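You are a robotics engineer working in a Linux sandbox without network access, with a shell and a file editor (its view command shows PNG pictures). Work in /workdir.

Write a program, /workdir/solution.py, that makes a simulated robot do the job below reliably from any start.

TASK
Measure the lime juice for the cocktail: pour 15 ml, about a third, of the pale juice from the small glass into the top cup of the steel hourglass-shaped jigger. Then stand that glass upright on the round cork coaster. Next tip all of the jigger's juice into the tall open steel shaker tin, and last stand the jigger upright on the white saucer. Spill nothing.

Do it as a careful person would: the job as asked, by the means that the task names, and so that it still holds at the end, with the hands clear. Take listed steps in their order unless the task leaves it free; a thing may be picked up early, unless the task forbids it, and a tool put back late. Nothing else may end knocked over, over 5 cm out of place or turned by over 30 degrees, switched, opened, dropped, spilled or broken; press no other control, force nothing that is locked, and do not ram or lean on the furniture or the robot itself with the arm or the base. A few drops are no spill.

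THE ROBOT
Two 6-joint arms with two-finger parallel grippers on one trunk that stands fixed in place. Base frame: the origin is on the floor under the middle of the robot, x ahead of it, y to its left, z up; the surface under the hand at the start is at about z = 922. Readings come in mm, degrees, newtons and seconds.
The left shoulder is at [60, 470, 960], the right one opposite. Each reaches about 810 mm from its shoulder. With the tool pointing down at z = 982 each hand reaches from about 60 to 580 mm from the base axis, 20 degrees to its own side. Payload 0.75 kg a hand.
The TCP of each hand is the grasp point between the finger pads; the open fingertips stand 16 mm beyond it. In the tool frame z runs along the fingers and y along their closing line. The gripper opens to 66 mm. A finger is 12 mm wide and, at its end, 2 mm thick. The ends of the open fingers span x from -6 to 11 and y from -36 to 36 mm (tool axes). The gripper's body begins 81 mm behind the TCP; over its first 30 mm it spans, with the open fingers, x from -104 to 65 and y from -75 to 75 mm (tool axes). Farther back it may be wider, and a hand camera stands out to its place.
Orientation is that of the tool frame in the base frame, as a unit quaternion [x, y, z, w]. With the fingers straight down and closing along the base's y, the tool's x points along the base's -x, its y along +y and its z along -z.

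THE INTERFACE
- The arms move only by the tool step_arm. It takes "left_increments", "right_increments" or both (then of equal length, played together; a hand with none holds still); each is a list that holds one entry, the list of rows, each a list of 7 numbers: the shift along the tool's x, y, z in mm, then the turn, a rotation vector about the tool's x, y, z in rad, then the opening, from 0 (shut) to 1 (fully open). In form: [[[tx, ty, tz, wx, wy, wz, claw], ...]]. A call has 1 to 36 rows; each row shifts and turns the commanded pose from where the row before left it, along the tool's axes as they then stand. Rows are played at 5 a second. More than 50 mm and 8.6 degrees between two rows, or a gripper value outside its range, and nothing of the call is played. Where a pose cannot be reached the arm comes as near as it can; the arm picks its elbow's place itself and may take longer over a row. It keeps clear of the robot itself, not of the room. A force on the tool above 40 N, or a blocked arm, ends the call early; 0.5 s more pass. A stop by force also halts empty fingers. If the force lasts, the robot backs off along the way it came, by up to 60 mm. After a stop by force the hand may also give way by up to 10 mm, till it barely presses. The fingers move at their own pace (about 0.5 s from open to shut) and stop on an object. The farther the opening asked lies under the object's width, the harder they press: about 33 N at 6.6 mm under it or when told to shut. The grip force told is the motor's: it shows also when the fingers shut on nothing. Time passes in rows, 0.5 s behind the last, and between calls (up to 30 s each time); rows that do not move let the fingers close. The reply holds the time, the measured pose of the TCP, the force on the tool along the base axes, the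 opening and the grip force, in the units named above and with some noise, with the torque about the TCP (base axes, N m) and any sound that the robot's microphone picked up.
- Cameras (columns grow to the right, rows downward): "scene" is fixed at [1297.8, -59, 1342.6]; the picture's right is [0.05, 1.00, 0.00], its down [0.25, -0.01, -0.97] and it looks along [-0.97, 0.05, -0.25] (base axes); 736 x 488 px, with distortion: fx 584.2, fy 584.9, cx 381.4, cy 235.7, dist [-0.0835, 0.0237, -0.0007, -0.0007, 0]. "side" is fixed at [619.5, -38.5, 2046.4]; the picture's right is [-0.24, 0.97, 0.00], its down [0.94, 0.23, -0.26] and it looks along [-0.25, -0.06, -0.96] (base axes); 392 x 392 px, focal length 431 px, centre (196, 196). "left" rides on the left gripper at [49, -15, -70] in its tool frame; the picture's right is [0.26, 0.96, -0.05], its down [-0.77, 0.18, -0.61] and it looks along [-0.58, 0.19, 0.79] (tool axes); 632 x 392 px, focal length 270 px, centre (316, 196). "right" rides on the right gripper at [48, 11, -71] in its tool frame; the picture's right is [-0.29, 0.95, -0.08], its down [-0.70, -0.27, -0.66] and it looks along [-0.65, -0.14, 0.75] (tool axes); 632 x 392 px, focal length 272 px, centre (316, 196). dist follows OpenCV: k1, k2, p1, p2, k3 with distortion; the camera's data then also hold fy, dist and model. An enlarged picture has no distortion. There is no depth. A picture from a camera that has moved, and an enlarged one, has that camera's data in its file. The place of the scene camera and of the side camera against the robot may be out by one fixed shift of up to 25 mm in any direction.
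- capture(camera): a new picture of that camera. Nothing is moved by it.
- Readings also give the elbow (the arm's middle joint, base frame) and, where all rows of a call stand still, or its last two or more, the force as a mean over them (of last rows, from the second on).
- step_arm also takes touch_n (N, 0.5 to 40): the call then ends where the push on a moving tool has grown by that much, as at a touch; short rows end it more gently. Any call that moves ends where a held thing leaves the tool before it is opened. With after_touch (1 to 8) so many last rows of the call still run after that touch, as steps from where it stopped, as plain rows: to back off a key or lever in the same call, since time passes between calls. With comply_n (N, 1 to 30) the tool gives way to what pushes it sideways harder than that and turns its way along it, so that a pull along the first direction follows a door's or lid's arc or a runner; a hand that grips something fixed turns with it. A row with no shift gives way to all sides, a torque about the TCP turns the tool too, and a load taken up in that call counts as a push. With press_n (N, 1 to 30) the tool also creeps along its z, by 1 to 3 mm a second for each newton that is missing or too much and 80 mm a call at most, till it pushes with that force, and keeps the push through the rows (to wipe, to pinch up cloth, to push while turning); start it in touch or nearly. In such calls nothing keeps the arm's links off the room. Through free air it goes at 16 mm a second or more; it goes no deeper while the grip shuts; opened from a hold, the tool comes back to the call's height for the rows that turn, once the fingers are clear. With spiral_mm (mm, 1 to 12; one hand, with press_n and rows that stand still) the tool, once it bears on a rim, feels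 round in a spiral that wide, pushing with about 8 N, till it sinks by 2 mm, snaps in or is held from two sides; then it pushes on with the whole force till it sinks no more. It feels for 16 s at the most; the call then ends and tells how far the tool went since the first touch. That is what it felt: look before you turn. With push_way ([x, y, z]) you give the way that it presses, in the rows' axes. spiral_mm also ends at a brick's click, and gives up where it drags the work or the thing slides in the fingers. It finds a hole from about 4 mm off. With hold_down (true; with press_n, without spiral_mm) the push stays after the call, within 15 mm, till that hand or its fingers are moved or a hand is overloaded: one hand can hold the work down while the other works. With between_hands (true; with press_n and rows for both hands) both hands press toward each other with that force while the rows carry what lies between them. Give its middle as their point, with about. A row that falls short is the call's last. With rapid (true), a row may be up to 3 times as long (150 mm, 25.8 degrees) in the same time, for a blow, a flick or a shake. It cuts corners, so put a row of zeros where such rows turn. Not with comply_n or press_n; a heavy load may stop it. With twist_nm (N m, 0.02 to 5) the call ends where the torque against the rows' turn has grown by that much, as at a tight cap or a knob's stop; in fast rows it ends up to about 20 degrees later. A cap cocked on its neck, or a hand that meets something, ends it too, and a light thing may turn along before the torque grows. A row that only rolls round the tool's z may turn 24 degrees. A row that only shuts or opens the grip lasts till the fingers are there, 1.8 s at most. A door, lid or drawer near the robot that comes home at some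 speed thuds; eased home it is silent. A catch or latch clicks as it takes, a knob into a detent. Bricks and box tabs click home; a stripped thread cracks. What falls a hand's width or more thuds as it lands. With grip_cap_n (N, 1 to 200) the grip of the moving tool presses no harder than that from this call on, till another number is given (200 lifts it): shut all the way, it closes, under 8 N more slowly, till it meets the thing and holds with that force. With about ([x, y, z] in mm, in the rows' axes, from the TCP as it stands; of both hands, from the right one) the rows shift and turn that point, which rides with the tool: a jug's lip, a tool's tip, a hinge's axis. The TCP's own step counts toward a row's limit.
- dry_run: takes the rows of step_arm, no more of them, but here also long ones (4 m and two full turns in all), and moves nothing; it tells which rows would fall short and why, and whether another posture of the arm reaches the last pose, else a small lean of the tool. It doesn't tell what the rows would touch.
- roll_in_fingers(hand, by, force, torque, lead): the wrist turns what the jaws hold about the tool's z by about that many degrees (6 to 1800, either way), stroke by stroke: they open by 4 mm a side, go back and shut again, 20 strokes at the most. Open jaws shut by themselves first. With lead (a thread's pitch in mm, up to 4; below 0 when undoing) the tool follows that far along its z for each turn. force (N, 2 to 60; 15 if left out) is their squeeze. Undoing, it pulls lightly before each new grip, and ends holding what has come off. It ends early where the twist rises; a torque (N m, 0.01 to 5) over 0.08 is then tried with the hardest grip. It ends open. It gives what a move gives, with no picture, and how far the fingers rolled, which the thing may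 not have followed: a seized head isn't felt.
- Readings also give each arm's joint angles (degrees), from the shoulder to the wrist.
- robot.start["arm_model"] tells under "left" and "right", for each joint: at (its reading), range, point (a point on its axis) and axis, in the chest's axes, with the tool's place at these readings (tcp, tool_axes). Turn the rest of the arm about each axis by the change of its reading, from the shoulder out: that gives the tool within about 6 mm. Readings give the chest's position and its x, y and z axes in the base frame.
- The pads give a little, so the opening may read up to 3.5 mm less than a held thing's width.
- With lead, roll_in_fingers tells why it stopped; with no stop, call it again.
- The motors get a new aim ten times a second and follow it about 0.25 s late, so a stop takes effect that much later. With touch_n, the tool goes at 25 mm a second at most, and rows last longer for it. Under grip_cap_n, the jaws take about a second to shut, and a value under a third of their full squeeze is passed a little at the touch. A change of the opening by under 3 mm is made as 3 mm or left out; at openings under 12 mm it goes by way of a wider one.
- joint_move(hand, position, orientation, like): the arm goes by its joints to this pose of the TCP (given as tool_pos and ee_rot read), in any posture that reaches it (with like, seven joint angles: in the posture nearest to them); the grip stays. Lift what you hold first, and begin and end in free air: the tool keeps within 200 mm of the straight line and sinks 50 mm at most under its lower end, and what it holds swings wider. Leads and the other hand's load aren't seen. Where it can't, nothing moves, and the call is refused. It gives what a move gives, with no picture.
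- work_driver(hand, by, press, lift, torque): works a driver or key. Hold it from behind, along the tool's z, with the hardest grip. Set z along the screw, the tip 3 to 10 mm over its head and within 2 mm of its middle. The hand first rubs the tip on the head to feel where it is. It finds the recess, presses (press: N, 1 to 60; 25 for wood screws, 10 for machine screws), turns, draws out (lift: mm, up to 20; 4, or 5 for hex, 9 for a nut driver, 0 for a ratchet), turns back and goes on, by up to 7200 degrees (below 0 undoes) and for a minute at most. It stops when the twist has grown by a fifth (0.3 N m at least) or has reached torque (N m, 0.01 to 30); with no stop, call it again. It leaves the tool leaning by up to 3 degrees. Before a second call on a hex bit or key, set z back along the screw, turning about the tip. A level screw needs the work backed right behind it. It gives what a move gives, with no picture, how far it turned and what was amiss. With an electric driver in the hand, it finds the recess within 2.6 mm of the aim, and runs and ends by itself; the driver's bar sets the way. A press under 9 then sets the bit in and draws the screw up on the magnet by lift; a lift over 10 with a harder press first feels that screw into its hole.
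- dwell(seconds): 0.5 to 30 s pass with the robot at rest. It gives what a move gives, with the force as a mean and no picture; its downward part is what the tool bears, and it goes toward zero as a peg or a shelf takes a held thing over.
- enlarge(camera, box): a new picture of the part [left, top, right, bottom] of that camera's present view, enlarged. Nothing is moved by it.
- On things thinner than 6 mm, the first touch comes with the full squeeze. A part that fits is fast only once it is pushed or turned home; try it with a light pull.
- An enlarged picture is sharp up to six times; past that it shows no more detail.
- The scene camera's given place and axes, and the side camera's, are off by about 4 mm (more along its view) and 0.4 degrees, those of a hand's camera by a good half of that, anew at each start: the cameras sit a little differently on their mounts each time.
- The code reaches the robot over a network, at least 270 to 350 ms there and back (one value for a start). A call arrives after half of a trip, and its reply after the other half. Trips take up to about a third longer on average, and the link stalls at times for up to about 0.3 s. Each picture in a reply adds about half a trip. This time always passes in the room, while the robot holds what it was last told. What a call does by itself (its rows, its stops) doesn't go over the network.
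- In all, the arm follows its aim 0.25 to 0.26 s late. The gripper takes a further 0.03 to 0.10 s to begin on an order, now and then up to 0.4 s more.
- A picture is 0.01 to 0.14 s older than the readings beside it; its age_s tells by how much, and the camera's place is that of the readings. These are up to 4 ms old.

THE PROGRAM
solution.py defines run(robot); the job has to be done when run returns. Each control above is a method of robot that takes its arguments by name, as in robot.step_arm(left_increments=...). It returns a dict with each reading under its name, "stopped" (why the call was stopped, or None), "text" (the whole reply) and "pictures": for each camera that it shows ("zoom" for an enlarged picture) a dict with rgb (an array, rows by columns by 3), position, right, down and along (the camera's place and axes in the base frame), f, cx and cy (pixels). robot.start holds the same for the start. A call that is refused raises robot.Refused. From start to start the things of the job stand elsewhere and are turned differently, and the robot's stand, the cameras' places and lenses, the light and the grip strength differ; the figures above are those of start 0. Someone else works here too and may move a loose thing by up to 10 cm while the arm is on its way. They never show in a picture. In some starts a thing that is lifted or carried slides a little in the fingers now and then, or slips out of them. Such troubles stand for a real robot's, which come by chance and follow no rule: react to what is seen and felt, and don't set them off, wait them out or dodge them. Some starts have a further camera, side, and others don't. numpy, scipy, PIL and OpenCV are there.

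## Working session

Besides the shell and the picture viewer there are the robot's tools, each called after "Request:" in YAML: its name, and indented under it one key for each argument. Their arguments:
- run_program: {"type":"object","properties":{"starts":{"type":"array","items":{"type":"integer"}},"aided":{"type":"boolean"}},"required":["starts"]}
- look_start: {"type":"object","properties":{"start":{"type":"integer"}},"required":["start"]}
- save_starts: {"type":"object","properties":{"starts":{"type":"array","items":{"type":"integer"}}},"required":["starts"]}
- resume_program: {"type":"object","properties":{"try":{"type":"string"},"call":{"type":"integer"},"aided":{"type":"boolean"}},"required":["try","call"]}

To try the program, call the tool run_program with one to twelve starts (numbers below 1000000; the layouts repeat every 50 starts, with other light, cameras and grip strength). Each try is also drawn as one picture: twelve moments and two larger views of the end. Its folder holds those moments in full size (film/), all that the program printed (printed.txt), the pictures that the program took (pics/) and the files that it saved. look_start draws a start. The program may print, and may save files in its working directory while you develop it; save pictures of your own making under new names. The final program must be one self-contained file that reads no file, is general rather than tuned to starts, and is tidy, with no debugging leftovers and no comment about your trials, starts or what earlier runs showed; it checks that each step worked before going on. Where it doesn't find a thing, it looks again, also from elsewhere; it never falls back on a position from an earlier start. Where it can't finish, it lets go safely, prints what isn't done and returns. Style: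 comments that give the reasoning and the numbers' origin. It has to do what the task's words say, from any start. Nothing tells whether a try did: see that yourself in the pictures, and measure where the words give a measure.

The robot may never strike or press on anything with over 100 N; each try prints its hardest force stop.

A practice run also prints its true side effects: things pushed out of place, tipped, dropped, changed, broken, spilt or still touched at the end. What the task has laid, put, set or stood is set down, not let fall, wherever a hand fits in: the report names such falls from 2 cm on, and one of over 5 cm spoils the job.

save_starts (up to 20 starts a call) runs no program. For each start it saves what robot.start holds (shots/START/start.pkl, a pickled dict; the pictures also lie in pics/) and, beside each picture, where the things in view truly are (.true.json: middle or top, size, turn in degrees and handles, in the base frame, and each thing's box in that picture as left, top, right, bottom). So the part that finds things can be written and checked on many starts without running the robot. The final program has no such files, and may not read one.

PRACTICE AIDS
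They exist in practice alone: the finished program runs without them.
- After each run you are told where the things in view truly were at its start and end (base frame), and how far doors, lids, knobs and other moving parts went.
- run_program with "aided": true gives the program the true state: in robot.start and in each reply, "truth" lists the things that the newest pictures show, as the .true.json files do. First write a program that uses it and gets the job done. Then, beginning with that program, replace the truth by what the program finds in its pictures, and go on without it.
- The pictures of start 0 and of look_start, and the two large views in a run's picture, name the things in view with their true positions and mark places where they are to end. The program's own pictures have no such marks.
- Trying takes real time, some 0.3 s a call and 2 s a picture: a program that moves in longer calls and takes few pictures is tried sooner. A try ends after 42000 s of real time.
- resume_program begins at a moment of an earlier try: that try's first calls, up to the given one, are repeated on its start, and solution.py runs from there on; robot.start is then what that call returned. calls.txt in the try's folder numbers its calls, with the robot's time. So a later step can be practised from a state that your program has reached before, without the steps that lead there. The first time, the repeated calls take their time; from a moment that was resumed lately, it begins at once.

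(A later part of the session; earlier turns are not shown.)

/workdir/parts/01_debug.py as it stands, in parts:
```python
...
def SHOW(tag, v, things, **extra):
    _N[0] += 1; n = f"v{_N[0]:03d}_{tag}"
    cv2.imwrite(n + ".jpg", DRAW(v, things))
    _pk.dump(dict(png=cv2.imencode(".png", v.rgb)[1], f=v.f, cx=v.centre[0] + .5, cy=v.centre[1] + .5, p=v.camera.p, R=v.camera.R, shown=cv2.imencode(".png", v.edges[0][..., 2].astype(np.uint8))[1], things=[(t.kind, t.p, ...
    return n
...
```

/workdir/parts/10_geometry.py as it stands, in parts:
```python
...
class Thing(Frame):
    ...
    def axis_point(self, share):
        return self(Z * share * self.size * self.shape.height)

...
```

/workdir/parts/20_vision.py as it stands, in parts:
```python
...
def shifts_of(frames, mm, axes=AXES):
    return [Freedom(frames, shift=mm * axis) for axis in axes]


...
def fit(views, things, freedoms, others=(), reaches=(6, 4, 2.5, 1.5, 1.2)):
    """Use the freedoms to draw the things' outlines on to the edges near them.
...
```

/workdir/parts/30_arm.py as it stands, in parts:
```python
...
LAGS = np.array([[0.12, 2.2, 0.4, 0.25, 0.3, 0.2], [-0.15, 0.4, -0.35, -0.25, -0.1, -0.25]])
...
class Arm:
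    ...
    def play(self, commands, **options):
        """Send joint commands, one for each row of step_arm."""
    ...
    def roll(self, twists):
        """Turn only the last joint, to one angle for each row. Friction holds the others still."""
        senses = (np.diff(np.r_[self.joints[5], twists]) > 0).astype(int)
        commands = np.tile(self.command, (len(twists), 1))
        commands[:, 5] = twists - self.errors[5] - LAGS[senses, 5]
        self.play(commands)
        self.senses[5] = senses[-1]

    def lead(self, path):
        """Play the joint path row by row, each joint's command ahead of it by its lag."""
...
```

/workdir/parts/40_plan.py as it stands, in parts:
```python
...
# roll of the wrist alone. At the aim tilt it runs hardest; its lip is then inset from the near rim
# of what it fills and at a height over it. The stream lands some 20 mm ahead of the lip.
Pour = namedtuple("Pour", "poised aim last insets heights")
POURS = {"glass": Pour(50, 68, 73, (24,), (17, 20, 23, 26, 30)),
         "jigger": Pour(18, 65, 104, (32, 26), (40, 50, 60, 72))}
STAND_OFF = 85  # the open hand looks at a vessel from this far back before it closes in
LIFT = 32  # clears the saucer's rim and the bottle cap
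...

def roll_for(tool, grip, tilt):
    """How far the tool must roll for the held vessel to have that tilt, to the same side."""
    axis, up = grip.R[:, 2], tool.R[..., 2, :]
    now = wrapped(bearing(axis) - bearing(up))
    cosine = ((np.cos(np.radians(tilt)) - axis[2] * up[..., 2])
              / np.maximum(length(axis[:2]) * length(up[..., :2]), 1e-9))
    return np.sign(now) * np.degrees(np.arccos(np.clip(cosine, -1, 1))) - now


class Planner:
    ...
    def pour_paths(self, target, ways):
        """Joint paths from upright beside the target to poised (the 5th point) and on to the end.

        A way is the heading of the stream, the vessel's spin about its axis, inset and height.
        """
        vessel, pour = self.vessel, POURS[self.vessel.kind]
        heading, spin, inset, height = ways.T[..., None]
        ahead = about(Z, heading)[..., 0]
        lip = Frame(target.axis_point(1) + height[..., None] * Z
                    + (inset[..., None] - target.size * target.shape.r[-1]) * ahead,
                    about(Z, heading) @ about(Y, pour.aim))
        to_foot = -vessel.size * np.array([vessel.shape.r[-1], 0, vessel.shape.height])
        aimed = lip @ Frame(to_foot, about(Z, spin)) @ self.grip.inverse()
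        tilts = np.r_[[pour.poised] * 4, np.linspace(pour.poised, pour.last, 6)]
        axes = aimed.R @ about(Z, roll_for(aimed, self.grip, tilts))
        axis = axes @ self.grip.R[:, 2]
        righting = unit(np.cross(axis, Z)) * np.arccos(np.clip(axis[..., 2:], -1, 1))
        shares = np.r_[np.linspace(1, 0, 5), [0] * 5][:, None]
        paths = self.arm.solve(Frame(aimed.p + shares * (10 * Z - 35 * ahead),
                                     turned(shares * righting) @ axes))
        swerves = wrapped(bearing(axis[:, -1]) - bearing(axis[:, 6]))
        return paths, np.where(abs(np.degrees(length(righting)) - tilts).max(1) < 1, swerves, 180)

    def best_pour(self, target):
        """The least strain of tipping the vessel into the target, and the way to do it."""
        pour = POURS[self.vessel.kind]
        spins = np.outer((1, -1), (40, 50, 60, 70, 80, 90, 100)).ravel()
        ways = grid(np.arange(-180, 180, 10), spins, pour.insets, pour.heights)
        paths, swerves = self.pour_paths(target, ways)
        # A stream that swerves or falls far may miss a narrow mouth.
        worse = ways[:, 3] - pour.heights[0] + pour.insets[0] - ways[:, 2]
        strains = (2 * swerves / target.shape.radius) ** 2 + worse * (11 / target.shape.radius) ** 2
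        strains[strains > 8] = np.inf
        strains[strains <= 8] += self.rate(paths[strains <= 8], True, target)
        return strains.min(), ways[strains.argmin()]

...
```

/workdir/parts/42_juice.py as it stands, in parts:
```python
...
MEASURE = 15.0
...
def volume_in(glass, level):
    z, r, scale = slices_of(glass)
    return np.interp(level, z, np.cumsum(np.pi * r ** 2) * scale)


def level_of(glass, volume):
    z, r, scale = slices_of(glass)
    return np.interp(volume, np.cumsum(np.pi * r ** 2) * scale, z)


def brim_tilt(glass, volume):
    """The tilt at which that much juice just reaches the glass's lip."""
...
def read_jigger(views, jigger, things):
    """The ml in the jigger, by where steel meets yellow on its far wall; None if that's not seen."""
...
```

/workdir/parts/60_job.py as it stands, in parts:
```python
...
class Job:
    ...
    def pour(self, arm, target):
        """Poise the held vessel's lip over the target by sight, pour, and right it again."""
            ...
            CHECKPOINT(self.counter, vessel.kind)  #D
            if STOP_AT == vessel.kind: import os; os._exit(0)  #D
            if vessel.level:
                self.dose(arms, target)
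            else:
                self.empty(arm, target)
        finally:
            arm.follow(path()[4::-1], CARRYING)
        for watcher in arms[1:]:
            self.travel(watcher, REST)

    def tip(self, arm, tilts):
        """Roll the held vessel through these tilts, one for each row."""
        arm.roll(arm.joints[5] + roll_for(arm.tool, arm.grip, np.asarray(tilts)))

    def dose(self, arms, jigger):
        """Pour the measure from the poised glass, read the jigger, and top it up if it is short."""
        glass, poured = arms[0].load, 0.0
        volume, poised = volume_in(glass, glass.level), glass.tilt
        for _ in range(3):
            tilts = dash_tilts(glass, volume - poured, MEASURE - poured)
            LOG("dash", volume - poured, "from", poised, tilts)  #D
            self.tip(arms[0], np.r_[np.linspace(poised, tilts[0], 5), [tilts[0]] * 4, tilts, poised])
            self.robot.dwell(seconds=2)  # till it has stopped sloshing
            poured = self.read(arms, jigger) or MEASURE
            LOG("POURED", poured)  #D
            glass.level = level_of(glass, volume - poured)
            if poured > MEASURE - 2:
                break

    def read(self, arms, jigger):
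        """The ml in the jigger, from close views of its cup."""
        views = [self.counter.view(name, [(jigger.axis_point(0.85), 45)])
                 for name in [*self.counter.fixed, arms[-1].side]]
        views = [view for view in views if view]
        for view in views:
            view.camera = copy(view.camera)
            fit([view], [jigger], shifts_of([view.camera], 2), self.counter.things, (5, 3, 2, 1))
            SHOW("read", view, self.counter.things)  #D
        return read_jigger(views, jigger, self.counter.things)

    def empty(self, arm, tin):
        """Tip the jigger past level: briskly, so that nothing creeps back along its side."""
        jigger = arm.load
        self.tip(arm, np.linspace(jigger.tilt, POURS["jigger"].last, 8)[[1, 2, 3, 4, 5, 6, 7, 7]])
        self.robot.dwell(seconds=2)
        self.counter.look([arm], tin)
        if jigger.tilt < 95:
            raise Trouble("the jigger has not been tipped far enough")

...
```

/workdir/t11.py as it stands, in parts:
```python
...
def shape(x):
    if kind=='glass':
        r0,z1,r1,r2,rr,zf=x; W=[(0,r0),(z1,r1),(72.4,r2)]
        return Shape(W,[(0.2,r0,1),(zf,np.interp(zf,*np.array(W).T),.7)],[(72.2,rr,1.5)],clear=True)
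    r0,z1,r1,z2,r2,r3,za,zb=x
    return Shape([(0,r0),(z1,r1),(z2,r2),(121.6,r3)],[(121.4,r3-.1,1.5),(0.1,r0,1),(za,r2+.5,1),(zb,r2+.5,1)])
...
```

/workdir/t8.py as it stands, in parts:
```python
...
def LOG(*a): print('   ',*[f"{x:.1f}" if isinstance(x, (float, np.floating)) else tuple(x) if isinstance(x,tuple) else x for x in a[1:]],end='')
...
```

```bash
cd /workdir && cat parts/20_vision.py parts/25_survey.py
```

```text
# ---------------------------------------------------------------------------------------------
# Matching outlines to pictures
# ---------------------------------------------------------------------------------------------

def stated_camera(picture):
    axes = np.c_[picture["right"], picture["down"], picture["along"]]
    return Frame(picture["position"], Rotation.from_matrix(axes).as_matrix())


def joined(parts):
    """One picture from enlargements that run from its upper left to its lower right."""
    first, last = parts[0], parts[-1]

    def placing(part):
        k = first["f"] / part["f"]
        return np.array([[k, 0, first["cx"] - 0.5 - k * (part["cx"] - 0.5)],
                         [0, k, first["cy"] - 0.5 - k * (part["cy"] - 0.5)]])

    width, height = (int(v + 0.5) for v in placing(last) @ (*last["rgb"].shape[1::-1], 1))
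    rgb = np.zeros((height, width, 3), np.uint8)
    for part in parts:
        cv2.warpAffine(part["rgb"], placing(part), (width, height), rgb, cv2.INTER_LINEAR,
                       cv2.BORDER_TRANSPARENT)
    return dict(first, rgb=rgb)


def edge_field(rgb):
    """The edges' directions as doubled angles, so that the sense of a contrast doesn't matter.

    Strength is taken against the neighbourhood and the grain: a faint glass rim then counts as
    much as a black bottle's side, in any light. The third layer tells what is not masked.
    """
    soft = cv2.GaussianBlur(np.sqrt(rgb.astype(np.float32) + 10), (0, 0), 0.7)
    gx, gy = cv2.Scharr(soft, -1, 1, 0) / 32, cv2.Scharr(soft, -1, 0, 1) / 32
    xx, yy, xy = (gx * gx).sum(2), (gy * gy).sum(2), (gx * gy).sum(2)
    energy = xx + yy
    grain = 12 * np.percentile(energy[rgb.any(2)], 25) + 0.01
    scale = energy / 2 + cv2.GaussianBlur(energy, (0, 0), 2.5) + grain
    return np.dstack([(xx - yy) / scale, 2 * xy / scale, np.ones_like(xx)]).astype(np.float32)


class View:
    """A picture without distortion, and the frame of its camera (right, down, along)."""

    def __init__(self, picture, camera):
        self.rgb, self.f, self.camera = picture["rgb"], picture["f"], camera
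        self.centre = np.array([picture["cx"], picture["cy"]]) - 0.5
        self.size = np.array(self.rgb.shape[1::-1])
        self.edges, self.reduced = {0: edge_field(self.rgb)}, {1: self}

    def coarse(self, point):
        """The view at about 1.2 mm a pixel near the point, which suits a search in 3 mm steps."""
        k = 2 ** (np.clip(np.round(2 * np.log2(length(point - self.camera.p) / 1.2 / self.f)),
                          -4, 0) / 2)
        if k not in self.reduced:
            rgb, shown = (cv2.resize(image, None, fx=k, fy=k, interpolation=cv2.INTER_AREA)
                          for image in (self.rgb, self.edges[0][..., 2]))
            cx, cy = k * (self.centre + 0.5)
            self.reduced[k] = View(dict(rgb=rgb, f=k * self.f, cx=cx, cy=cy), self.camera)
            self.reduced[k].edges[0] *= shown[..., None]
        return self.reduced[k]

    def project(self, points):
        d = self.camera.local(points)
        return self.centre + self.f * d[..., :2] / np.maximum(d[..., 2:], 1)

    def mask(self, hulls=(), balls=()):
        """Blank out convex bodies, each given by its corners, and balls (x, y, z, radius)."""
        hidden = np.zeros(self.rgb.shape[:2], np.uint8)
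        for corners in hulls:
            cv2.fillConvexPoly(hidden, cv2.convexHull(self.project(corners).astype(np.int32)), 1)
        for ball in balls:
            depth = self.camera.local(ball[:3])[2]
            if depth > 2 * ball[3]:
                middle = tuple(int(v) for v in self.project(ball[:3]))
                cv2.circle(hidden, middle, int(ball[3] * self.f / depth), 1, -1)
        self.edges = {0: self.edges[0] * (hidden == 0)[..., None]}

    @staticmethod
    def read(image, pixels):
        pixels = pixels.astype(np.float32)
        return cv2.remap(image, pixels[..., 0], pixels[..., 1], cv2.INTER_LINEAR)

    def agreement(self, pixels, normals, blur=0):
        """For rows of pixels: about 1 on an edge across the normal, and 1 where not masked."""
        if blur not in self.edges:
            self.edges[blur] = cv2.GaussianBlur(self.edges[0], (0, 0), blur)
        cosine, sine, shown = np.moveaxis(self.read(self.edges[blur], pixels), -1, 0)
        u, v = normals.T
        return cosine * (u * u - v * v) + sine * (2 * u * v), shown

    def normals(self, points, tangents):
        along = self.project(points + tangents / 2) - self.project(points - tangents / 2)
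        return unit(along)[:, ::-1] * (1, -1)

    def trace(self, thing, others=(), step=None):
        """Points of the thing's outline that the others leave in sight, normals and weights."""
        eye = self.camera.p
        step = step or max(2.5, 5 * length(thing.p - eye) / self.f)
        points, tangents, weights = thing.outline(eye, step)
        seen = self.camera.local(points)[:, 2] > 10
        for other in others:
            if other is not thing and not other.shape.clear:
                seen &= ~other.hides(points, eye)
        points, tangents = points[seen], tangents[seen]
        foreshortening = length(np.cross(tangents, unit(points - eye)))
        return points, self.normals(points, tangents), weights[seen] * foreshortening

    def match(self, thing, others=(), shifts=ORIGIN[None], blur=0.8, step=5.0):
        """For each shift of the thing: mm of its outline that lie on edges, and mm in sight."""
        points, normals, weights = self.trace(thing, others, step)
        if not len(points):
            return np.zeros((2, len(shifts)))
        pixels = self.project(points + shifts[:, None])
        return np.array(self.agreement(pixels, normals, blur)) @ weights * step


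def coarse(views, thing):
    return [view.coarse(thing.axis_point(0.5)) for view in views]


def evidence(views, thing, others=(), shifts=ORIGIN[None], blur=0.8):
    """Above 0 where the pictures speak for the thing: clutter alone matches up to a fifth."""
    matched, in_sight = sum(view.match(thing, others, shifts, blur) for view in views)
    return matched - 0.2 * in_sight


def matched_share(views, thing, others=()):
    """The share of the outline in sight that lies on edges; None if under 60 mm are in sight."""
    matched, in_sight = sum(view.match(thing, others) for view in views)[:, 0]
    return matched / in_sight if in_sight > 60 else None


class Freedom:
    """One unknown of a fit. It shifts, turns or grows some frames; 1 is its expected size."""

    def __init__(self, frames, shift=ORIGIN, turn=ORIGIN, grow=0.0, centre=None):
        self.frames, self.shift, self.turn, self.grow = frames, shift, turn, grow
        self.pivot = ORIGIN if centre is None else frames[0].local(centre)

    def motion(self, points):
        arm = points - self.frames[0](self.pivot)
        return self.shift + np.cross(self.turn, arm) + self.grow * arm

    def apply(self, amount):
        centre = self.frames[0](self.pivot)
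        for frame in self.frames:
            frame.move(amount * self.shift, amount * self.turn, centre)
            if self.grow:
                frame.size *= 1 + amount * self.grow


def shifts_of(frames, mm, axes=AXES):
    return [Freedom(frames, shift=mm * axis) for axis in axes]


def turns_of(frames, degrees, centre=None, axes=AXES):
    return [Freedom(frames, turn=np.radians(degrees) * axis, centre=centre) for axis in axes]


def fit(views, things, freedoms, others=(), reaches=(6, 4, 2.5, 1.5, 1.2)):
    """Use the freedoms to draw the things' outlines on to the edges near them.

    Each round looks along the outlines' normals over a shorter reach (in pixels, or in half mm
    where that is more) and weighs every edge that it meets, so stray ones do little harm.
    """
    used = np.zeros(len(freedoms))
    steps = np.linspace(-3, 3, 49)
    for reach in reaches:
        rows = []
        for view in views:
            for thing in things:
                points, normals, weights = view.trace(thing, others)
                if len(points) < 5:
                    continue
                pixels = view.project(points)
                span = reach * max(1, view.f / 2 / length(points.mean(0) - view.camera.p))
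                slopes = np.zeros((len(points), len(freedoms)))
                for k, freedom in enumerate(freedoms):
                    sense = (thing in freedom.frames) - (view.camera in freedom.frames)
                    if sense:
                        moved = view.project(points + 0.01 * sense * freedom.motion(points))
                        slopes[:, k] = ((moved - pixels) * normals).sum(1) / (0.01 * span)
                found, _ = view.agreement(pixels + span * steps[:, None, None] * normals, normals)
                rows.append((slopes, np.maximum(found.T, 0) ** 3, weights))
        if not rows:
            return
        slopes, edges, weights = map(np.concatenate, zip(*rows))
        change = np.zeros(len(freedoms))
        for width in np.geomspace(1, 0.5, 10):
            pull = edges * np.exp(-0.5 * ((steps - (slopes @ change)[:, None]) / width) ** 2)
            aim, strength = pull @ steps / (pull.sum(1) + 1e-9), pull.max(1)
            weight = 0.5 * weights * strength / (strength + 0.15) / width ** 2
            change = np.linalg.solve(slopes.T @ (slopes * weight[:, None]) + np.eye(len(change)),
                                     slopes.T @ (weight * aim) - used)
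        used += change
        for freedom, amount in zip(freedoms, change):
            freedom.apply(amount)


def swing_camera(view, things, degrees, centre):
    """Turn a camera about a centre, by up to so many degrees, to where it best sees the things."""
    points, normals, weights = map(np.concatenate,
                                   zip(*(view.trace(thing, things, 12) for thing in things)))
    pixels = view.project(points)
    near = (abs(pixels - view.size / 2) < 0.6 * view.size).all(1)
    if not near.any():
        return
    points, normals, weights, pixels = points[near], normals[near], weights[near], pixels[near]
    slopes = np.array([(view.project(points - 0.001 * np.cross(axis, points - centre)) - pixels)
                       / 0.001 for axis in view.camera.R.T], np.float32)
    angles = np.radians(np.linspace(-degrees, degrees, 29))
    turns = grid(angles, angles, angles[::2]).astype(np.float32)
    blur = round(max(2.0, 0.7 * view.f * (angles[1] - angles[0])), 1)
    found, _ = view.agreement(pixels.astype(np.float32) + np.tensordot(turns, slopes, 1),
                              normals.astype(np.float32), blur)
    view.camera.move(ORIGIN, view.camera.R @ turns[np.argmax(found @ weights)], centre)


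# ---------------------------------------------------------------------------------------------
# Finding the things
# ---------------------------------------------------------------------------------------------

COUNTER_Z = 922.0  # as told; the survey finds the true height
# The part of the counter that an arm can get at or brush against, in squares of 60 mm.
PATCHES = grid(np.arange(270, 830, 60), np.arange(-630, 631, 60))
IN_PATCH = grid(np.arange(-30, 30, 3), np.arange(-30, 30, 3), [0])


def evidence_map(views, kind, z, patches=PATCHES, others=()):
    """Places all over the patches, and the evidence for a thing of that kind at each."""
    things = [Thing(kind, (x, y, z)) for x, y in patches]
    return (np.concatenate([thing.p + IN_PATCH for thing in things]),
            np.concatenate([evidence(views, thing, others, IN_PATCH, 1.2) for thing in things]))


def overlaps(kind, places, thing):
    """Where a thing of that kind would stand in the given thing, by more than 5 mm."""
    a, b = SHAPES[kind], thing.shape
    z = np.linspace(0, min(a.height, b.height), 12)
    least = (np.interp(z, a.z, a.r) + np.interp(z, b.z, b.r)).max()
    return length(places - thing.p) < least - 5


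def find_things(views, z):
    """The likeliest layout: the surest things are placed first and keep the others out."""
    maps = {kind: evidence_map(views, kind, z) for kind in SHAPES}
    things, missing = [], list(ON_COUNTER)
    while missing:
        kind = max(missing, key=lambda k: maps[k][1].max())
        places, found = maps[kind]
        if found.max() < 10:
            break
        missing.remove(kind)
        things.append(Thing(kind, places[found.argmax()]))
        for other, (places, found) in maps.items():
            found[overlaps(other, places, things[-1])] = -np.inf
    return things


class Doubt:
    """How far a camera's stated place may be out, and the point that it swings about."""

    def __init__(self, mm, degrees, swing, pivot=ORIGIN):
        self.mm, self.degrees, self.swing, self.pivot = mm, degrees, swing, pivot

    def freedoms(self, camera, load=None):
        frames = [camera, load] if load else [camera]
        return shifts_of(frames, self.mm) + turns_of(frames, self.degrees, camera(self.pivot))

    def align(self, view, things):
        """Bring the view's camera into line with things whose places are taken as known."""
        stated = Frame(view.camera.p, view.camera.R)
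        if self.swing:
            swing_camera(view, things, self.swing, view.camera(self.pivot))
        if self.degrees < 0.5:
            # A camera that is well aimed but out of place: make a shift of the swing.
            middle = np.mean([thing.p for thing in things], 0)
            shift = middle - stated(view.camera.local(middle))
            view.camera.p, view.camera.R = stated.p + shift, stated.R
        fit([view], things, self.freedoms(view.camera), things)


def adjust(doubts, things):
    """Fit the things' places and sizes, the counter's height and all cameras to each other."""
    freedoms = shifts_of(things, 15, [Z])
    for view, doubt in doubts.items():
        freedoms += doubt.freedoms(view.camera)
    for thing in things:
        freedoms += shifts_of([thing], 5, (X, Y)) + [Freedom([thing], grow=0.02)]
    fit(list(doubts), things, freedoms, things)


def find_layout(doubts):
    """The things on the counter, from views that are each out by their doubt.

    The views disagree at first, so one alone gives a first guess and the others are brought into
    line with that. Other views and heights are tried till all things of the job show clearly.
    """
    views = list(doubts)
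    stated = [(view.camera.p, view.camera.R) for view in views]
    layouts = []
    for z, first in [(COUNTER_Z + dz, view) for dz in (0, -20, 20) for view in views]:
        for view, place in zip(views, stated):
            view.camera.p, view.camera.R = place
        guess = find_things([first], z)[:7]
        if len(guess) < 3:
            continue
        for view in views:
            if view is not first:
                doubts[view].align(view, guess)
        adjust(doubts, guess)
        agreeing = {view: doubts[view] for view in views
                    if sum(evidence([view], thing, guess) for thing in guess) > 100}
        LOG("guess", z, views.index(first), [t.kind[:3] for t in guess], np.ravel([sum(evidence([view], thing, guess) for thing in guess) for view in views]))  #D
        if len(agreeing) < 2:
            continue
        things = find_things(list(agreeing), guess[0].p[2])
        for view, place in zip(views, stated):
            if view not in agreeing:
                view.camera.p, view.camera.R = place
                doubts[view].align(view, things)
        adjust(doubts, things)
        clear = sum((matched_share(views, thing, things) or 0) > 0.3
                    for thing in things if thing.kind in OF_THE_JOB)
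        layouts.append(((clear, sum(evidence(views, thing, things)[0] for thing in things)),
                        things, [(view.camera.p, view.camera.R) for view in views]))
        LOG("layout", layouts[-1][0])  #D
        if clear == len(OF_THE_JOB):
            break
    if not layouts:
        raise Trouble("the things on the counter could not be made out")
    _, things, places = max(layouts, key=lambda layout: layout[0])
    # The first guess has passed its camera's error on to all: take out what they have in common.
    common = np.mean([p - stated_p for (p, _), (stated_p, _) in zip(places, stated)], 0)
    for view, (p, R) in zip(views, places):
        view.camera.p, view.camera.R = p - common, R
    for thing in things:
        thing.p -= common
    return things
```

```bash
cd /workdir && cat build.py blob.py mkexp.py mkexp2.py wet.py raw.py mont.py t8.py t12.py; cat dev.py; ls runs src
```

```text
"build.py [final] [extra files]: join the parts into solution.py"
import glob,sys,re
final='final' in sys.argv
fs=[f for f in sorted(glob.glob('/workdir/parts/*.py')) if not(final and 'debug' in f)]+[a for a in sys.argv[1:] if a.endswith('.py')]
t='\n\n\n'.join(open(f).read().strip('\n') for f in fs)+'\n'
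if final: t=''.join(l for l in t.splitlines(True) if not l.rstrip().endswith('#D'))
compile(t,'solution.py','exec')
open('/workdir/solution.py','w').write(t); print(len(t.splitlines()),'lines')
"blob.py RUN TAG: write src/blob.py and tell the call to resume from"
import sys,pickle,base64,re
run,tag=sys.argv[1:]; d=f'/workdir/runs/{run}'
st=pickle.load(open(f'{d}/ck_{tag}.pkl','rb')); s=int(run.split('start')[1])
pics=st.get('pics') or {k:dict(p,rgb=p['rgb'].shape) for k,p in pickle.load(open(f'/workdir/shots/{s}/start.pkl','rb'))['pictures'].items()}
open('/workdir/src/blob.py','w').write('BLOB='+repr(base64.b64encode(pickle.dumps((st,pics)))))
t=float([l for l in open(d+'/log.txt') if 'CHECKPOINT '+tag in l][-1].split()[-1])
print([l for l in open(d+'/calls.txt') if abs(float(l.split()[1])-t)<.6 and 'dwell' in l])
"mkexp.py heading spin inset height lead 'shares': a dash from the checkpoint"
import sys,subprocess
h,s,i,ht,lead,shares=sys.argv[1:7]
open('/workdir/src/expr.py','w').write(f'''
def run(robot):
    c=RESTORE(robot,BLOB); job=Job.__new__(Job); job.robot,job.counter=robot,c
    arm=[a for a in c.arms.values() if a.load][0]; arms=[arm,c.other(arm)]; g,J=c['glass'],c['jigger']
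    way=np.array([{h},{s},{i},{ht}],float)
    path=Planner(c,arm).pour_paths(J,way[None])[0][0]
    arm.settle(path[4],1.6); LOG('off',arm.tool.p-links(arm.shoulder,path[4])[2].p)
    V=volume_in(g,g.level); a=brim_tilt(g,V)-7; peak=brim_tilt(g,V-15)+{lead}
    job.tip(arm,np.linspace(g.tilt,a,5)); robot.dwell(seconds=1)
    tilts=a+(peak-a)*np.array({shares}); LOG('dash',tilts,roll_for(arm.tool,arm.grip,tilts))
    job.tip(arm,tilts); robot.dwell(seconds=2)
    arm.follow(path[4::-1],CARRYING); robot.dwell(seconds=1)
    got=job.read(arms,J)
    v=c.view(arm.side); g.level=None; fit([v],[g],shifts_of([g],1)+turns_of([g],1,arm.tool.p)); read_glass([v],g,[g])
    print('jigger',got,'glass lost',V-volume_in(g,g.level))
    SHOW('wet',c.view(arms[1].side,[(J.axis_point(.3),110)]),[])
''')
subprocess.run(['python3','build.py','src/blob.py','src/expr.py'])
"mkexp2.py heading spin inset gap 'tilts': a pivoted pour from the checkpoint"
import sys,subprocess
h,s,i,gap,tilts=sys.argv[1:6]
open('/workdir/src/expr.py','w').write(f'''
def run(robot):
    c=RESTORE(robot,BLOB); job=Job.__new__(Job); job.robot,job.counter=robot,c
    arm=[a for a in c.arms.values() if a.load][0]; arms=[arm,c.other(arm)]; g,J=c['glass'],c['jigger']
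    g.level=30.
    for a in arms: a.sightings=[(s[0],s[1],s[2] if np.shape(s[2])==(3,) else 200*Z) for s in [(*s,0) for s in a.sightings]]
    def lipped(t,inset={i},gap={gap}):
        t=np.array(t,float); r=np.radians(t-3.8); h=gap/np.sin(r)+inset/np.tan(r)
        rim=Frame(J.axis_point(1),about(Z,{h}))
        return Planner(c,arm).holding(rim@Frame(X*(inset-22+0*h)[...,None]+h[...,None]*Z,about(Y,t))@Frame(-g.size*np.array([26.8,0,72.4]),about(Z,{s})))
    V=volume_in(g,g.level); a=50
    c.look(arms,J,True); arm.follow([lipped(47)],CREEPING); arm.settle(lipped(a),1.6); c.look(arms,J,True); arm.settle(lipped(a),2)
    LOG('off',arm.tool.p-links(arm.shoulder,lipped(a))[2].p,'brim',brim_tilt(g,V),brim_tilt(g,V-15))
    for part in {tilts}:
        if part: arm.lead(lipped(part))
        else: SHOW('flow',c.view('scene',[(J.axis_point(1.05),45)]),[])
    f=links(arm.shoulder,lipped(a))[2]@arm.grip; arm.line(Frame(f.axis_point(0) if 0 else f.p+10*Z-about(Z,{h})[:,0]*10,about(Z,{h}+{s}))@arm.grip.inverse(),CARRYING); robot.dwell(seconds=1)
    got=job.read(arms,J)
    v=c.view(arm.side); g.level=None; fit([v],[g],shifts_of([g],1)+turns_of([g],1,arm.tool.p)); read_glass([v],g,[g])
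    print('jigger',got,'glass lost',V-volume_in(g,g.level))
    SHOW('wet',c.view('scene',[(J.axis_point(.3),110)]),[])
''')
subprocess.run(['python3','build.py','src/blob.py','src/expr.py'])
from dev import *
ims=[]
for r in sys.argv[1:]:
    for f in sorted(glob.glob(f'runs/{r}*/v*_wet.pkl'))+sorted(glob.glob(f'runs/{r}*/v*_read.pkl'))[:1]:
        v=load(f); im=v.rgb[...,::-1].astype(float); im=np.clip((im-np.median(im,(0,1)))*1.8+140,0,255).astype(np.uint8)
        ims.append(cv2.resize(im,None,fx=380/im.shape[0],fy=380/im.shape[0]))
cv2.imwrite('pics/m.jpg',np.hstack(ims))
"raw.py COLS WIDTH pkl...: montage without overlays"
import sys,pickle,cv2
from mont import mont
fs=sys.argv[3:]
mont('/workdir/pics/m.jpg',[cv2.imdecode(pickle.load(open(f,'rb'))['png'],1)[...,::-1].copy() for f in fs],int(sys.argv[1]),int(sys.argv[2]) or None,[f.split('/')[-1][:-4] for f in fs])
import sys,cv2,numpy as np
def mont(out,ims,cols=2,w=None,labels=None):
    ims=[cv2.imread(i) if isinstance(i,str) else i for i in ims]
    if w: ims=[cv2.resize(i,(w,int(i.shape[0]*w/i.shape[1])),interpolation=cv2.INTER_AREA) for i in ims]
    H=max(i.shape[0] for i in ims); W=max(i.shape[1] for i in ims)
    g=[]
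    for k,i in enumerate(ims):
        c=np.zeros((H,W,3),np.uint8); c[:i.shape[0],:i.shape[1]]=i
        if labels: cv2.putText(c,str(labels[k]),(4,18),0,0.55,(0,0,255),2)
        g.append(c)
    while len(g)%cols: g.append(np.zeros_like(g[0]))
    cv2.imwrite(out,np.vstack([np.hstack(g[i:i+cols]) for i in range(0,len(g),cols)]))
if __name__=='__main__':
    fs=sys.argv[3:]
    mont('/workdir/pics/m.jpg',fs,int(sys.argv[1]),int(sys.argv[2]) or None,[f.split('/')[-1][:-4] for f in fs])
from dev import *
import dev
def LOG(*a): print('   ',*[f"{x:.1f}" if isinstance(x, (float, np.floating)) else tuple(x) if isinstance(x,tuple) else x for x in a[1:]],end='')
dev.LOG=LOG
class Fake:
    def __init__(s,k): s.start=pickle.load(open(f'shots/{k}/start.pkl','rb'))
def layout(s):
    T=truth(s)
    if not T: return None
    F=[Thing(k,p) for k,p in pickle.load(open(f'shots/{s}/found.pkl','rb'))]
    for t in T:
        if t.kind!='martini glass':
            F=[f for f in F if f.kind!=t.kind]+[t]
    return F
def put(arm,q):
    t=arm.stated_tool(q); arm.reply=dict(arm.reply,**{arm.side+'_tool_pos':t.p,arm.side+'_ee_rot':Rotation.from_matrix(t.R).as_quat()})
if __name__=='__main__':
  for s in eval(sys.argv[1]):
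    F=layout(s)
    if not F: continue
    c=Counter(Fake(s)); c.things=F; c.z=c['glass'].p[2]
    for a in c.arms.values(): put(a,REST)
    for v,t,b in (('glass','jigger','coaster'),('jigger','tin','saucer')):
        t0=time.time(); target=c[t]; print(s,end='')
        try:
            for _ in range(4):
                leg=next_leg(c,c[v],target,c[b])
                if leg.pours: print('',Planner(c,leg.arm,c[v],leg.hold).best_pour(target)[1],end=''); target=None
                c[v].p=c[b].p+6*Z if leg.foot is None else leg.foot
                if leg.foot is None and target is None: break
        except Trouble as e: print(' TROUBLE',e,end=''); c[v].p=c[b].p+6*Z
        print(f' {time.time()-t0:.0f}s',flush=True)
from t8 import *
s,kind,where=int(sys.argv[1]),sys.argv[2],sys.argv[3]
c=Counter(Fake(s)); c.things=layout(s); c.z=c['glass'].p[2]
for a in c.arms.values(): put(a,REST)
if kind=='jigger': c['glass'].p=c['coaster'].p+6*Z
foot=c[where].p+(6*Z if where!=kind else 0)
for a in c.arms.values():
  for h in HOLDS[kind]:
    P=Planner(c,a,c[kind],h); hd=np.arange(-180,180,2.5)
    tools=Frame(foot,about(Z,hd))@P.grip.inverse(); q=a.solve(tools); ce,ra=a.balls(q,66)
    D=np.array([t.distance(ce)-ra for t in P.things]); g=D.min((0,2)); ok=(q[:,2]>18)&(q[:,4]<125)
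    if not ok.any(): continue
    i=np.argmax(np.where(ok,g,-99)); k=np.unravel_index(D[:,i].argmin(),D[:,i].shape)
    print(a.side,tuple(h),hd[i],q[i].round(),round(g[i]),P.things[k[0]].kind,k[1],'| %.1f'%P.best_stand(foot,c[where])[0])
"development helpers"
import glob,pickle,json,os,sys,time
os.environ.setdefault('OMP_NUM_THREADS','1')
for _f in sorted(glob.glob('/workdir/parts/*.py')): exec(compile(open(_f).read(),_f,'exec'))
from mont import mont
cv2.setNumThreads(1)
np.set_printoptions(linewidth=220,suppress=True,precision=1)
NAMES={'glass':'lime juice glass','jigger':'jigger','tin':'shaker tin','saucer':'salt saucer','coaster':'coaster','liqueur bottle':'orange liqueur bottle','mezcal bottle':'mezcal bottle','martini glass':'martini glass','bottle cap':'bottle cap'}
def truth(s):
    f=f'/workdir/shots/{s%50}/pics/000_scene.true.json'
    if not os.path.exists(f): return []
    tr=json.load(open(f))['things']; z0=tr[0]['foot_top_z'][0]; out=[]
    for k,n in NAMES.items():
        for t in [t for t in tr if t['name']==n][:1+(k=='martini glass')]: out.append(Thing(k,[*t.get('centre',t.get('top'))[:2],z0]))
    return out
def undist(p):
    if 'dist' not in p: return p
    K=np.array([[p['f'],0,p['cx']],[0,p['fy'],p['cy']],[0,0,1]]); N=K.copy(); N[1,1]=p['f']
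    return dict(p,rgb=cv2.undistort(p['rgb'],K,np.array(p['dist'],float),None,N))
def draw(v,things,s=1):
    im=cv2.resize((v.rgb[...,::-1]*(.5+.5*v.edges[0][...,2:])+[60,0,0]*(1-v.edges[0][...,2:])).astype(np.uint8),None,fx=s,fy=s,interpolation=cv2.INTER_CUBIC)
    for th in things:
        for u in v.project(v.trace(th,things)[0]):
            if abs(u).max()<5000: cv2.circle(im,tuple((((u+.5)*s-.5)*16).round().astype(int)),12,(0,0,255),-1,cv2.LINE_AA,4)
    return im

def load(f):
    d=pickle.load(open(f,'rb')); d['rgb']=cv2.imdecode(d['png'],1)
    v=View(d,Frame(d['p'],d['R'])); v.edges={0:v.edges[0]*cv2.imdecode(d['shown'],0)[...,None]}
    T=[]
    for k,p,R,s in d['things']:
        t=Thing(k,p,R); t.size=s; T.append(t)
    v.things=T; v.d=d; v.D={t.kind:t for t in T}
    return v
runs:
002_start1
004_start4
005_start4
006_start10
007_start10
008_start11
008_start22
008_start3
009_start11
009_start22
009_start3
010_start23
011_start23
012_start23
013_start23
014_start23
015_start23
016_start23
017_start22
018_start22
019_start22
020_start22
021_start23
022_start23

src:
blob.py
exp1.py
exp2.py
exp3.py
exp4.py
expr.py
helpers.txt
kin0.py
pourexp.txt
vis0.py
```

```bash
cd /workdir && python3 - <<'EOF'
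import re
def sub(f,a,b):
    t=open(f).read(); assert t.count(a)==1,(f,a,t.count(a)); open(f,'w').write(t.replace(a,b))
P='parts/40_plan.py'
sub(P,'''# of what it fills and at a height over it. The stream lands some 20 mm ahead of the lip.
Pour = namedtuple("Pour", "poised aim last insets heights")
POURS = {"glass": Pour(50, 68, 73, (24,), (17, 20, 23, 26, 30)),
         "jigger": Pour(18, 65, 104, (32, 26), (40, 50, 60, 72))}
''','''# of what it fills and at a height over it.
Pour = namedtuple("Pour", "poised aim last spins insets heights")
''')
sub(P,'''def roll_for(tool''','''def pour_of(vessel):
    """How the vessel is poured. Of its spins, insets and heights the first is the best."""
    if vessel.kind == "jigger":  # in one brisk stream, which lands some 30 mm ahead of the lip
        return Pour(18, 65, 104, (70, 60, 80, 50, 90, 40, 100), (32, 26), (40, 50, 60, 72))
    # A trickle creeps back under the glass before it drops, so the lip goes well past the middle.
    volume = volume_in(vessel, vessel.level)
    aim = brim_tilt(vessel, volume - MEASURE)
    return Pour(brim_tilt(vessel, volume) - 9, aim, aim + 5, (40, 50, 60, 70, 80, 90),
                (30,), (21, 24, 27, 30, 34))


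def roll_for(tool''')
sub(P,'vessel, pour = self.vessel, POURS[self.vessel.kind]','vessel, pour = self.vessel, pour_of(self.vessel)')
sub(P,'''        pour = POURS[self.vessel.kind]
        spins = np.outer((1, -1), (40, 50, 60, 70, 80, 90, 100)).ravel()
''','''        pour = pour_of(self.vessel)
        spins = np.outer((1, -1), pour.spins).ravel()
''')
sub(P,'''        strains = (2 * swerves / target.shape.radius) ** 2 + worse * (11 / target.shape.radius) ** 2
''','''        strains = (swerves ** 2 + 120 * worse) / target.shape.radius ** 2
        strains += abs(abs(ways[:, 1]) - pour.spins[0]) / 50
''')
A='parts/30_arm.py'
sub(A,'''        commands[:, 5] = twists - self.errors[5] - LAGS[senses, 5]
        self.play(commands)
''','''        commands[:, 5] = twists - self.errors[5] - LAGS[senses, 5]
        # A row may roll by 24 degrees.
        self.play(np.vstack([np.linspace(a, b, int(abs(b[5] - a[5]) / 23) + 2)[1:]
                             for a, b in zip([self.command, *commands], commands)]))
''')
J='parts/60_job.py'
t=open(J).read(); a=t.index('    def dose('); b=t.index('    def empty(')
t=t[:a]+'''    def dose(self, arms, jigger):
        """Tip the poised glass a little farther each time, till the jigger shows the measure."""
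        arm, glass = arms[0], arms[0].load
        volume, poised = volume_in(glass, glass.level), glass.tilt
        brim, tilt = brim_tilt(glass, volume), brim_tilt(glass, volume - MEASURE) - 0.5
        LOG("dose", volume, "from", poised, "brim", brim)  #D
        self.tip(arm, np.r_[np.linspace(poised, brim, 8), np.linspace(brim, tilt, 9)[1:]])
        for _ in range(8):
            SHOW("flow", self.counter.view("scene", [(jigger.axis_point(1.05), 55)]), [])  #D
            self.robot.dwell(seconds=1)
            poured = self.read(arms[1:], jigger, ())
            LOG("POURED", poured, "at", tilt, glass.tilt, self.robot.dwell(seconds=1)["time"] - arm.reply["time"])  #D
            poured = self.read(arms[1:], jigger, ["scene"])
            LOG("POURED", poured, self.robot.dwell(seconds=.5)["time"] - arm.reply["time"])  #D
            if poured is None and tilt > brim_tilt(glass, volume - MEASURE) + 1.5 or (poured or 0) > MEASURE - 1:
                break
            tilt += 1 if poured is None else min(1.5, (MEASURE - poured) / 3)
            self.tip(arm, np.linspace(glass.tilt, tilt, 3)[1:])
        self.tip(arm, np.linspace(tilt, poised, 10))
        glass.level = level_of(glass, volume - (poured or MEASURE))

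    def read(self, arms, jigger, fixed):
        """The ml in the jigger, from close views of its cup."""
        views = [self.counter.view(name, [(jigger.axis_point(0.85), 45)])
                 for name in [arms[-1].side, *fixed]]
        views = [view for view in views if view]
        for view in views:
            view.camera = copy(view.camera)
            fit([view], [jigger], shifts_of([view.camera], 2), self.counter.things, (5, 3, 2, 1))
            SHOW("read", view, self.counter.things)  #D
        return read_jigger(views, jigger, self.counter.things)

'''+t[b:]
t=t.replace('POURS["jigger"].last','pour_of(jigger).last')
t=t.replace('''        for watcher in arms[1:]:
''','''        for watcher in arms[1:]:
            LOG("FINAL", self.read(arms, target, ["scene"]))  #D
            SHOW("wet", self.counter.view(watcher.side, [(target.axis_point(.3), 110)]), [])  #D
''')
open(J,'w').write(t)
EOF
python3 build.py && (python3 t8.py 'range(0,20,2)' > o1 & python3 t8.py 'range(1,20,2)' > o2; wait; cat o1 o2 | cut -c1-250)
```

```text
1651 lines
2    glass 2.7 (0, 1) left (26, 45, 57) take 0.8 pour 1.5 put 0.4 [418. 109. 917.] [-150.   50.   30.   24.] 6s
2 TROUBLE no arm has room to handle the jigger 4s
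4    glass 1.8 (0, 1) right (50, 45, 57) take 0.1 pour 1.2 put 0.4 [424.  80. 925.] [-60.  40.  30.  24.] 7s
4    jigger 3.6 (0, 1) right (28, 74, 17) take 0.2 pour 2.9 put 0.5 [598. -76. 925.] [ 60. -90.  32.  72.] 3s
10    glass 4.1 (0, 1) left (26, 45, 57) take 2.3 pour 1.4 put 0.4 [415. 140. 932.] [-170.   40.   30.   24.] 9s
10    jigger 12.4 (0, 12) right (16, 74, 17) take 0.2 pour 6.8 put 0.2 [484.  -40.5 926. ] [-60.  60.  32.  72.]    jigger 0.2 (0, 1) left (34, 74, 17) take 0.1 pour inf put 0.1 [614.  49. 932.] 4s
12    glass 8.5 (0, 7) right (50, 45, 57) take 0.1 pour 1.2 put 0.2 [ 398.7 -168.7  919. ] [-50.  40.  30.  24.]    glass 2.0 (0, 1) left (26, 45, 57) take 1.6 pour inf put 0.4 [464. 110. 925.] 10s
12    jigger 4.0 (0, 1) right (34, 74, 17) take 0.1 pour 3.6 put 0.2 [571. -80. 925.] [ 60. -80.  32.  72.] 3s
14    glass 4.3 (0, 1) right (26, 45, 57) take 0.9 pour 1.4 put 2.0 [369. 116. 918.] [-20.  40.  30.  24.] 9s
14    jigger 3.6 (0, 1) right (22, 74, 17) take 0.2 pour 3.2 put 0.2 [533. -52. 918.] [-90.  60.  26.  50.] 3s
16    glass 1.8 (0, 1) left (50, 45, 57) take 0.5 pour 1.2 put 0.1 [339. 145. 925.] [-160.   40.   30.   24.] 8s
16    jigger 0.9 (0, 1) right (16, 74, 17) take 0.3 pour 0.3 put 0.4 [569.  12. 925.] [-70.  70.  32.  40.] 3s
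18    glass 3.6 (0, 1) left (26, 45, 57) take 0.8 pour 2.4 put 0.4 [391. 124. 934.] [-140.   70.   30.   27.] 5s
18    jigger 5.7 (0, 1) right (16, 74, 17) take 1.6 pour 1.4 put 2.7 [588.  -2. 934.] [-80.  70.  32.  40.] 4s
1    glass 1.5 (0, 1) right (50, 45, 57) take 0.2 pour 1.2 put 0.1 [337. 118. 930.] [-30.  40.  30.  24.] 8s
1    jigger 1.7 (0, 1) right (28, 74, 17) take 0.2 pour 1.3 put 0.2 [589. -28. 930.] [-70.  70.  32.  40.] 3s
3    glass 2.2 (0, 1) left (50, 45, 57) take 0.1 pour 2.1 put 0.0 [439. 176. 931.] [ 50. -60.  30.  24.] 4s
3    jigger 8.8 (0, 1) right (10, 74, 17) take 0.6 pour 5.3 put 2.9 [654.  25. 931.] [-90.  70.  26.  72.] 4s
5    glass 1.4 (0, 1) right (50, 45, 57) take 0.1 pour 1.2 put 0.0 [336. -60. 923.] [150. -40.  30.  24.] 5s
5    jigger 5.2 (0, 1) right (40, 74, 17) take 0.4 pour 1.8 put 2.9 [ 646. -230.  923.] [100. -80.  32.  50.] 5s
7    glass 2.2 (0, 1) right (50, 45, 57) take 0.1 pour 1.4 put 0.7 [372. 133. 932.] [150. -40.  30.  24.] 7s
7    jigger 3.8 (0, 1) right (22, 74, 17) take 0.2 pour 0.9 put 2.7 [646. -44. 932.] [-80.  70.  32.  40.] 3s
9    glass 2.4 (0, 1) left (60, 45, 57) take 0.1 pour 1.5 put 0.8 [402. 108. 927.] [-180.   40.   30.   24.] 9s
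9    jigger 1.9 (0, 1) right (28, 74, 17) take 0.2 pour 0.6 put 1.1 [533.  -4. 927.] [-50.  70.  32.  40.] 3s
11    glass 2.1 (0, 1) left (50, 45, 57) take 0.2 pour 1.9 put 0.0 [425. 138. 930.] [ 40. -60.  30.  27.] 6s
11    jigger 3.1 (0, 1) right (16, 74, 17) take 0.2 pour 1.7 put 1.1 [640.   5. 930.] [-70.  70.  32.  40.] 2s
13    glass 2.4 (0, 1) left (50, 45, 57) take 0.1 pour 2.2 put 0.0 [457. 101. 925.] [ 40. -60.  30.  24.] 6s
13 TROUBLE no arm has room to handle the jigger 4s
15    glass 2.7 (0, 1) left (26, 45, 57) take 0.8 pour 1.4 put 0.4 [350. 102. 917.] [-170.   40.   30.   24.] 9s
15    jigger 4.9 (0, 1) right (10, 74, 17) take 0.6 pour 0.7 put 3.6 [620. -37. 917.] [ 50. -90.  32.  40.] 3s
19    glass 1.6 (0, 1) left (50, 45, 57) take 0.1 pour 1.4 put 0.1 [391. 282. 921.] [-140.   40.   30.   24.] 6s
19    jigger 0.9 (0, 1) left (34, 74, 17) take 0.3 pour 0.5 put 0.1 [635. 104. 921.] [-160.   70.   32.   40.] 4s
```

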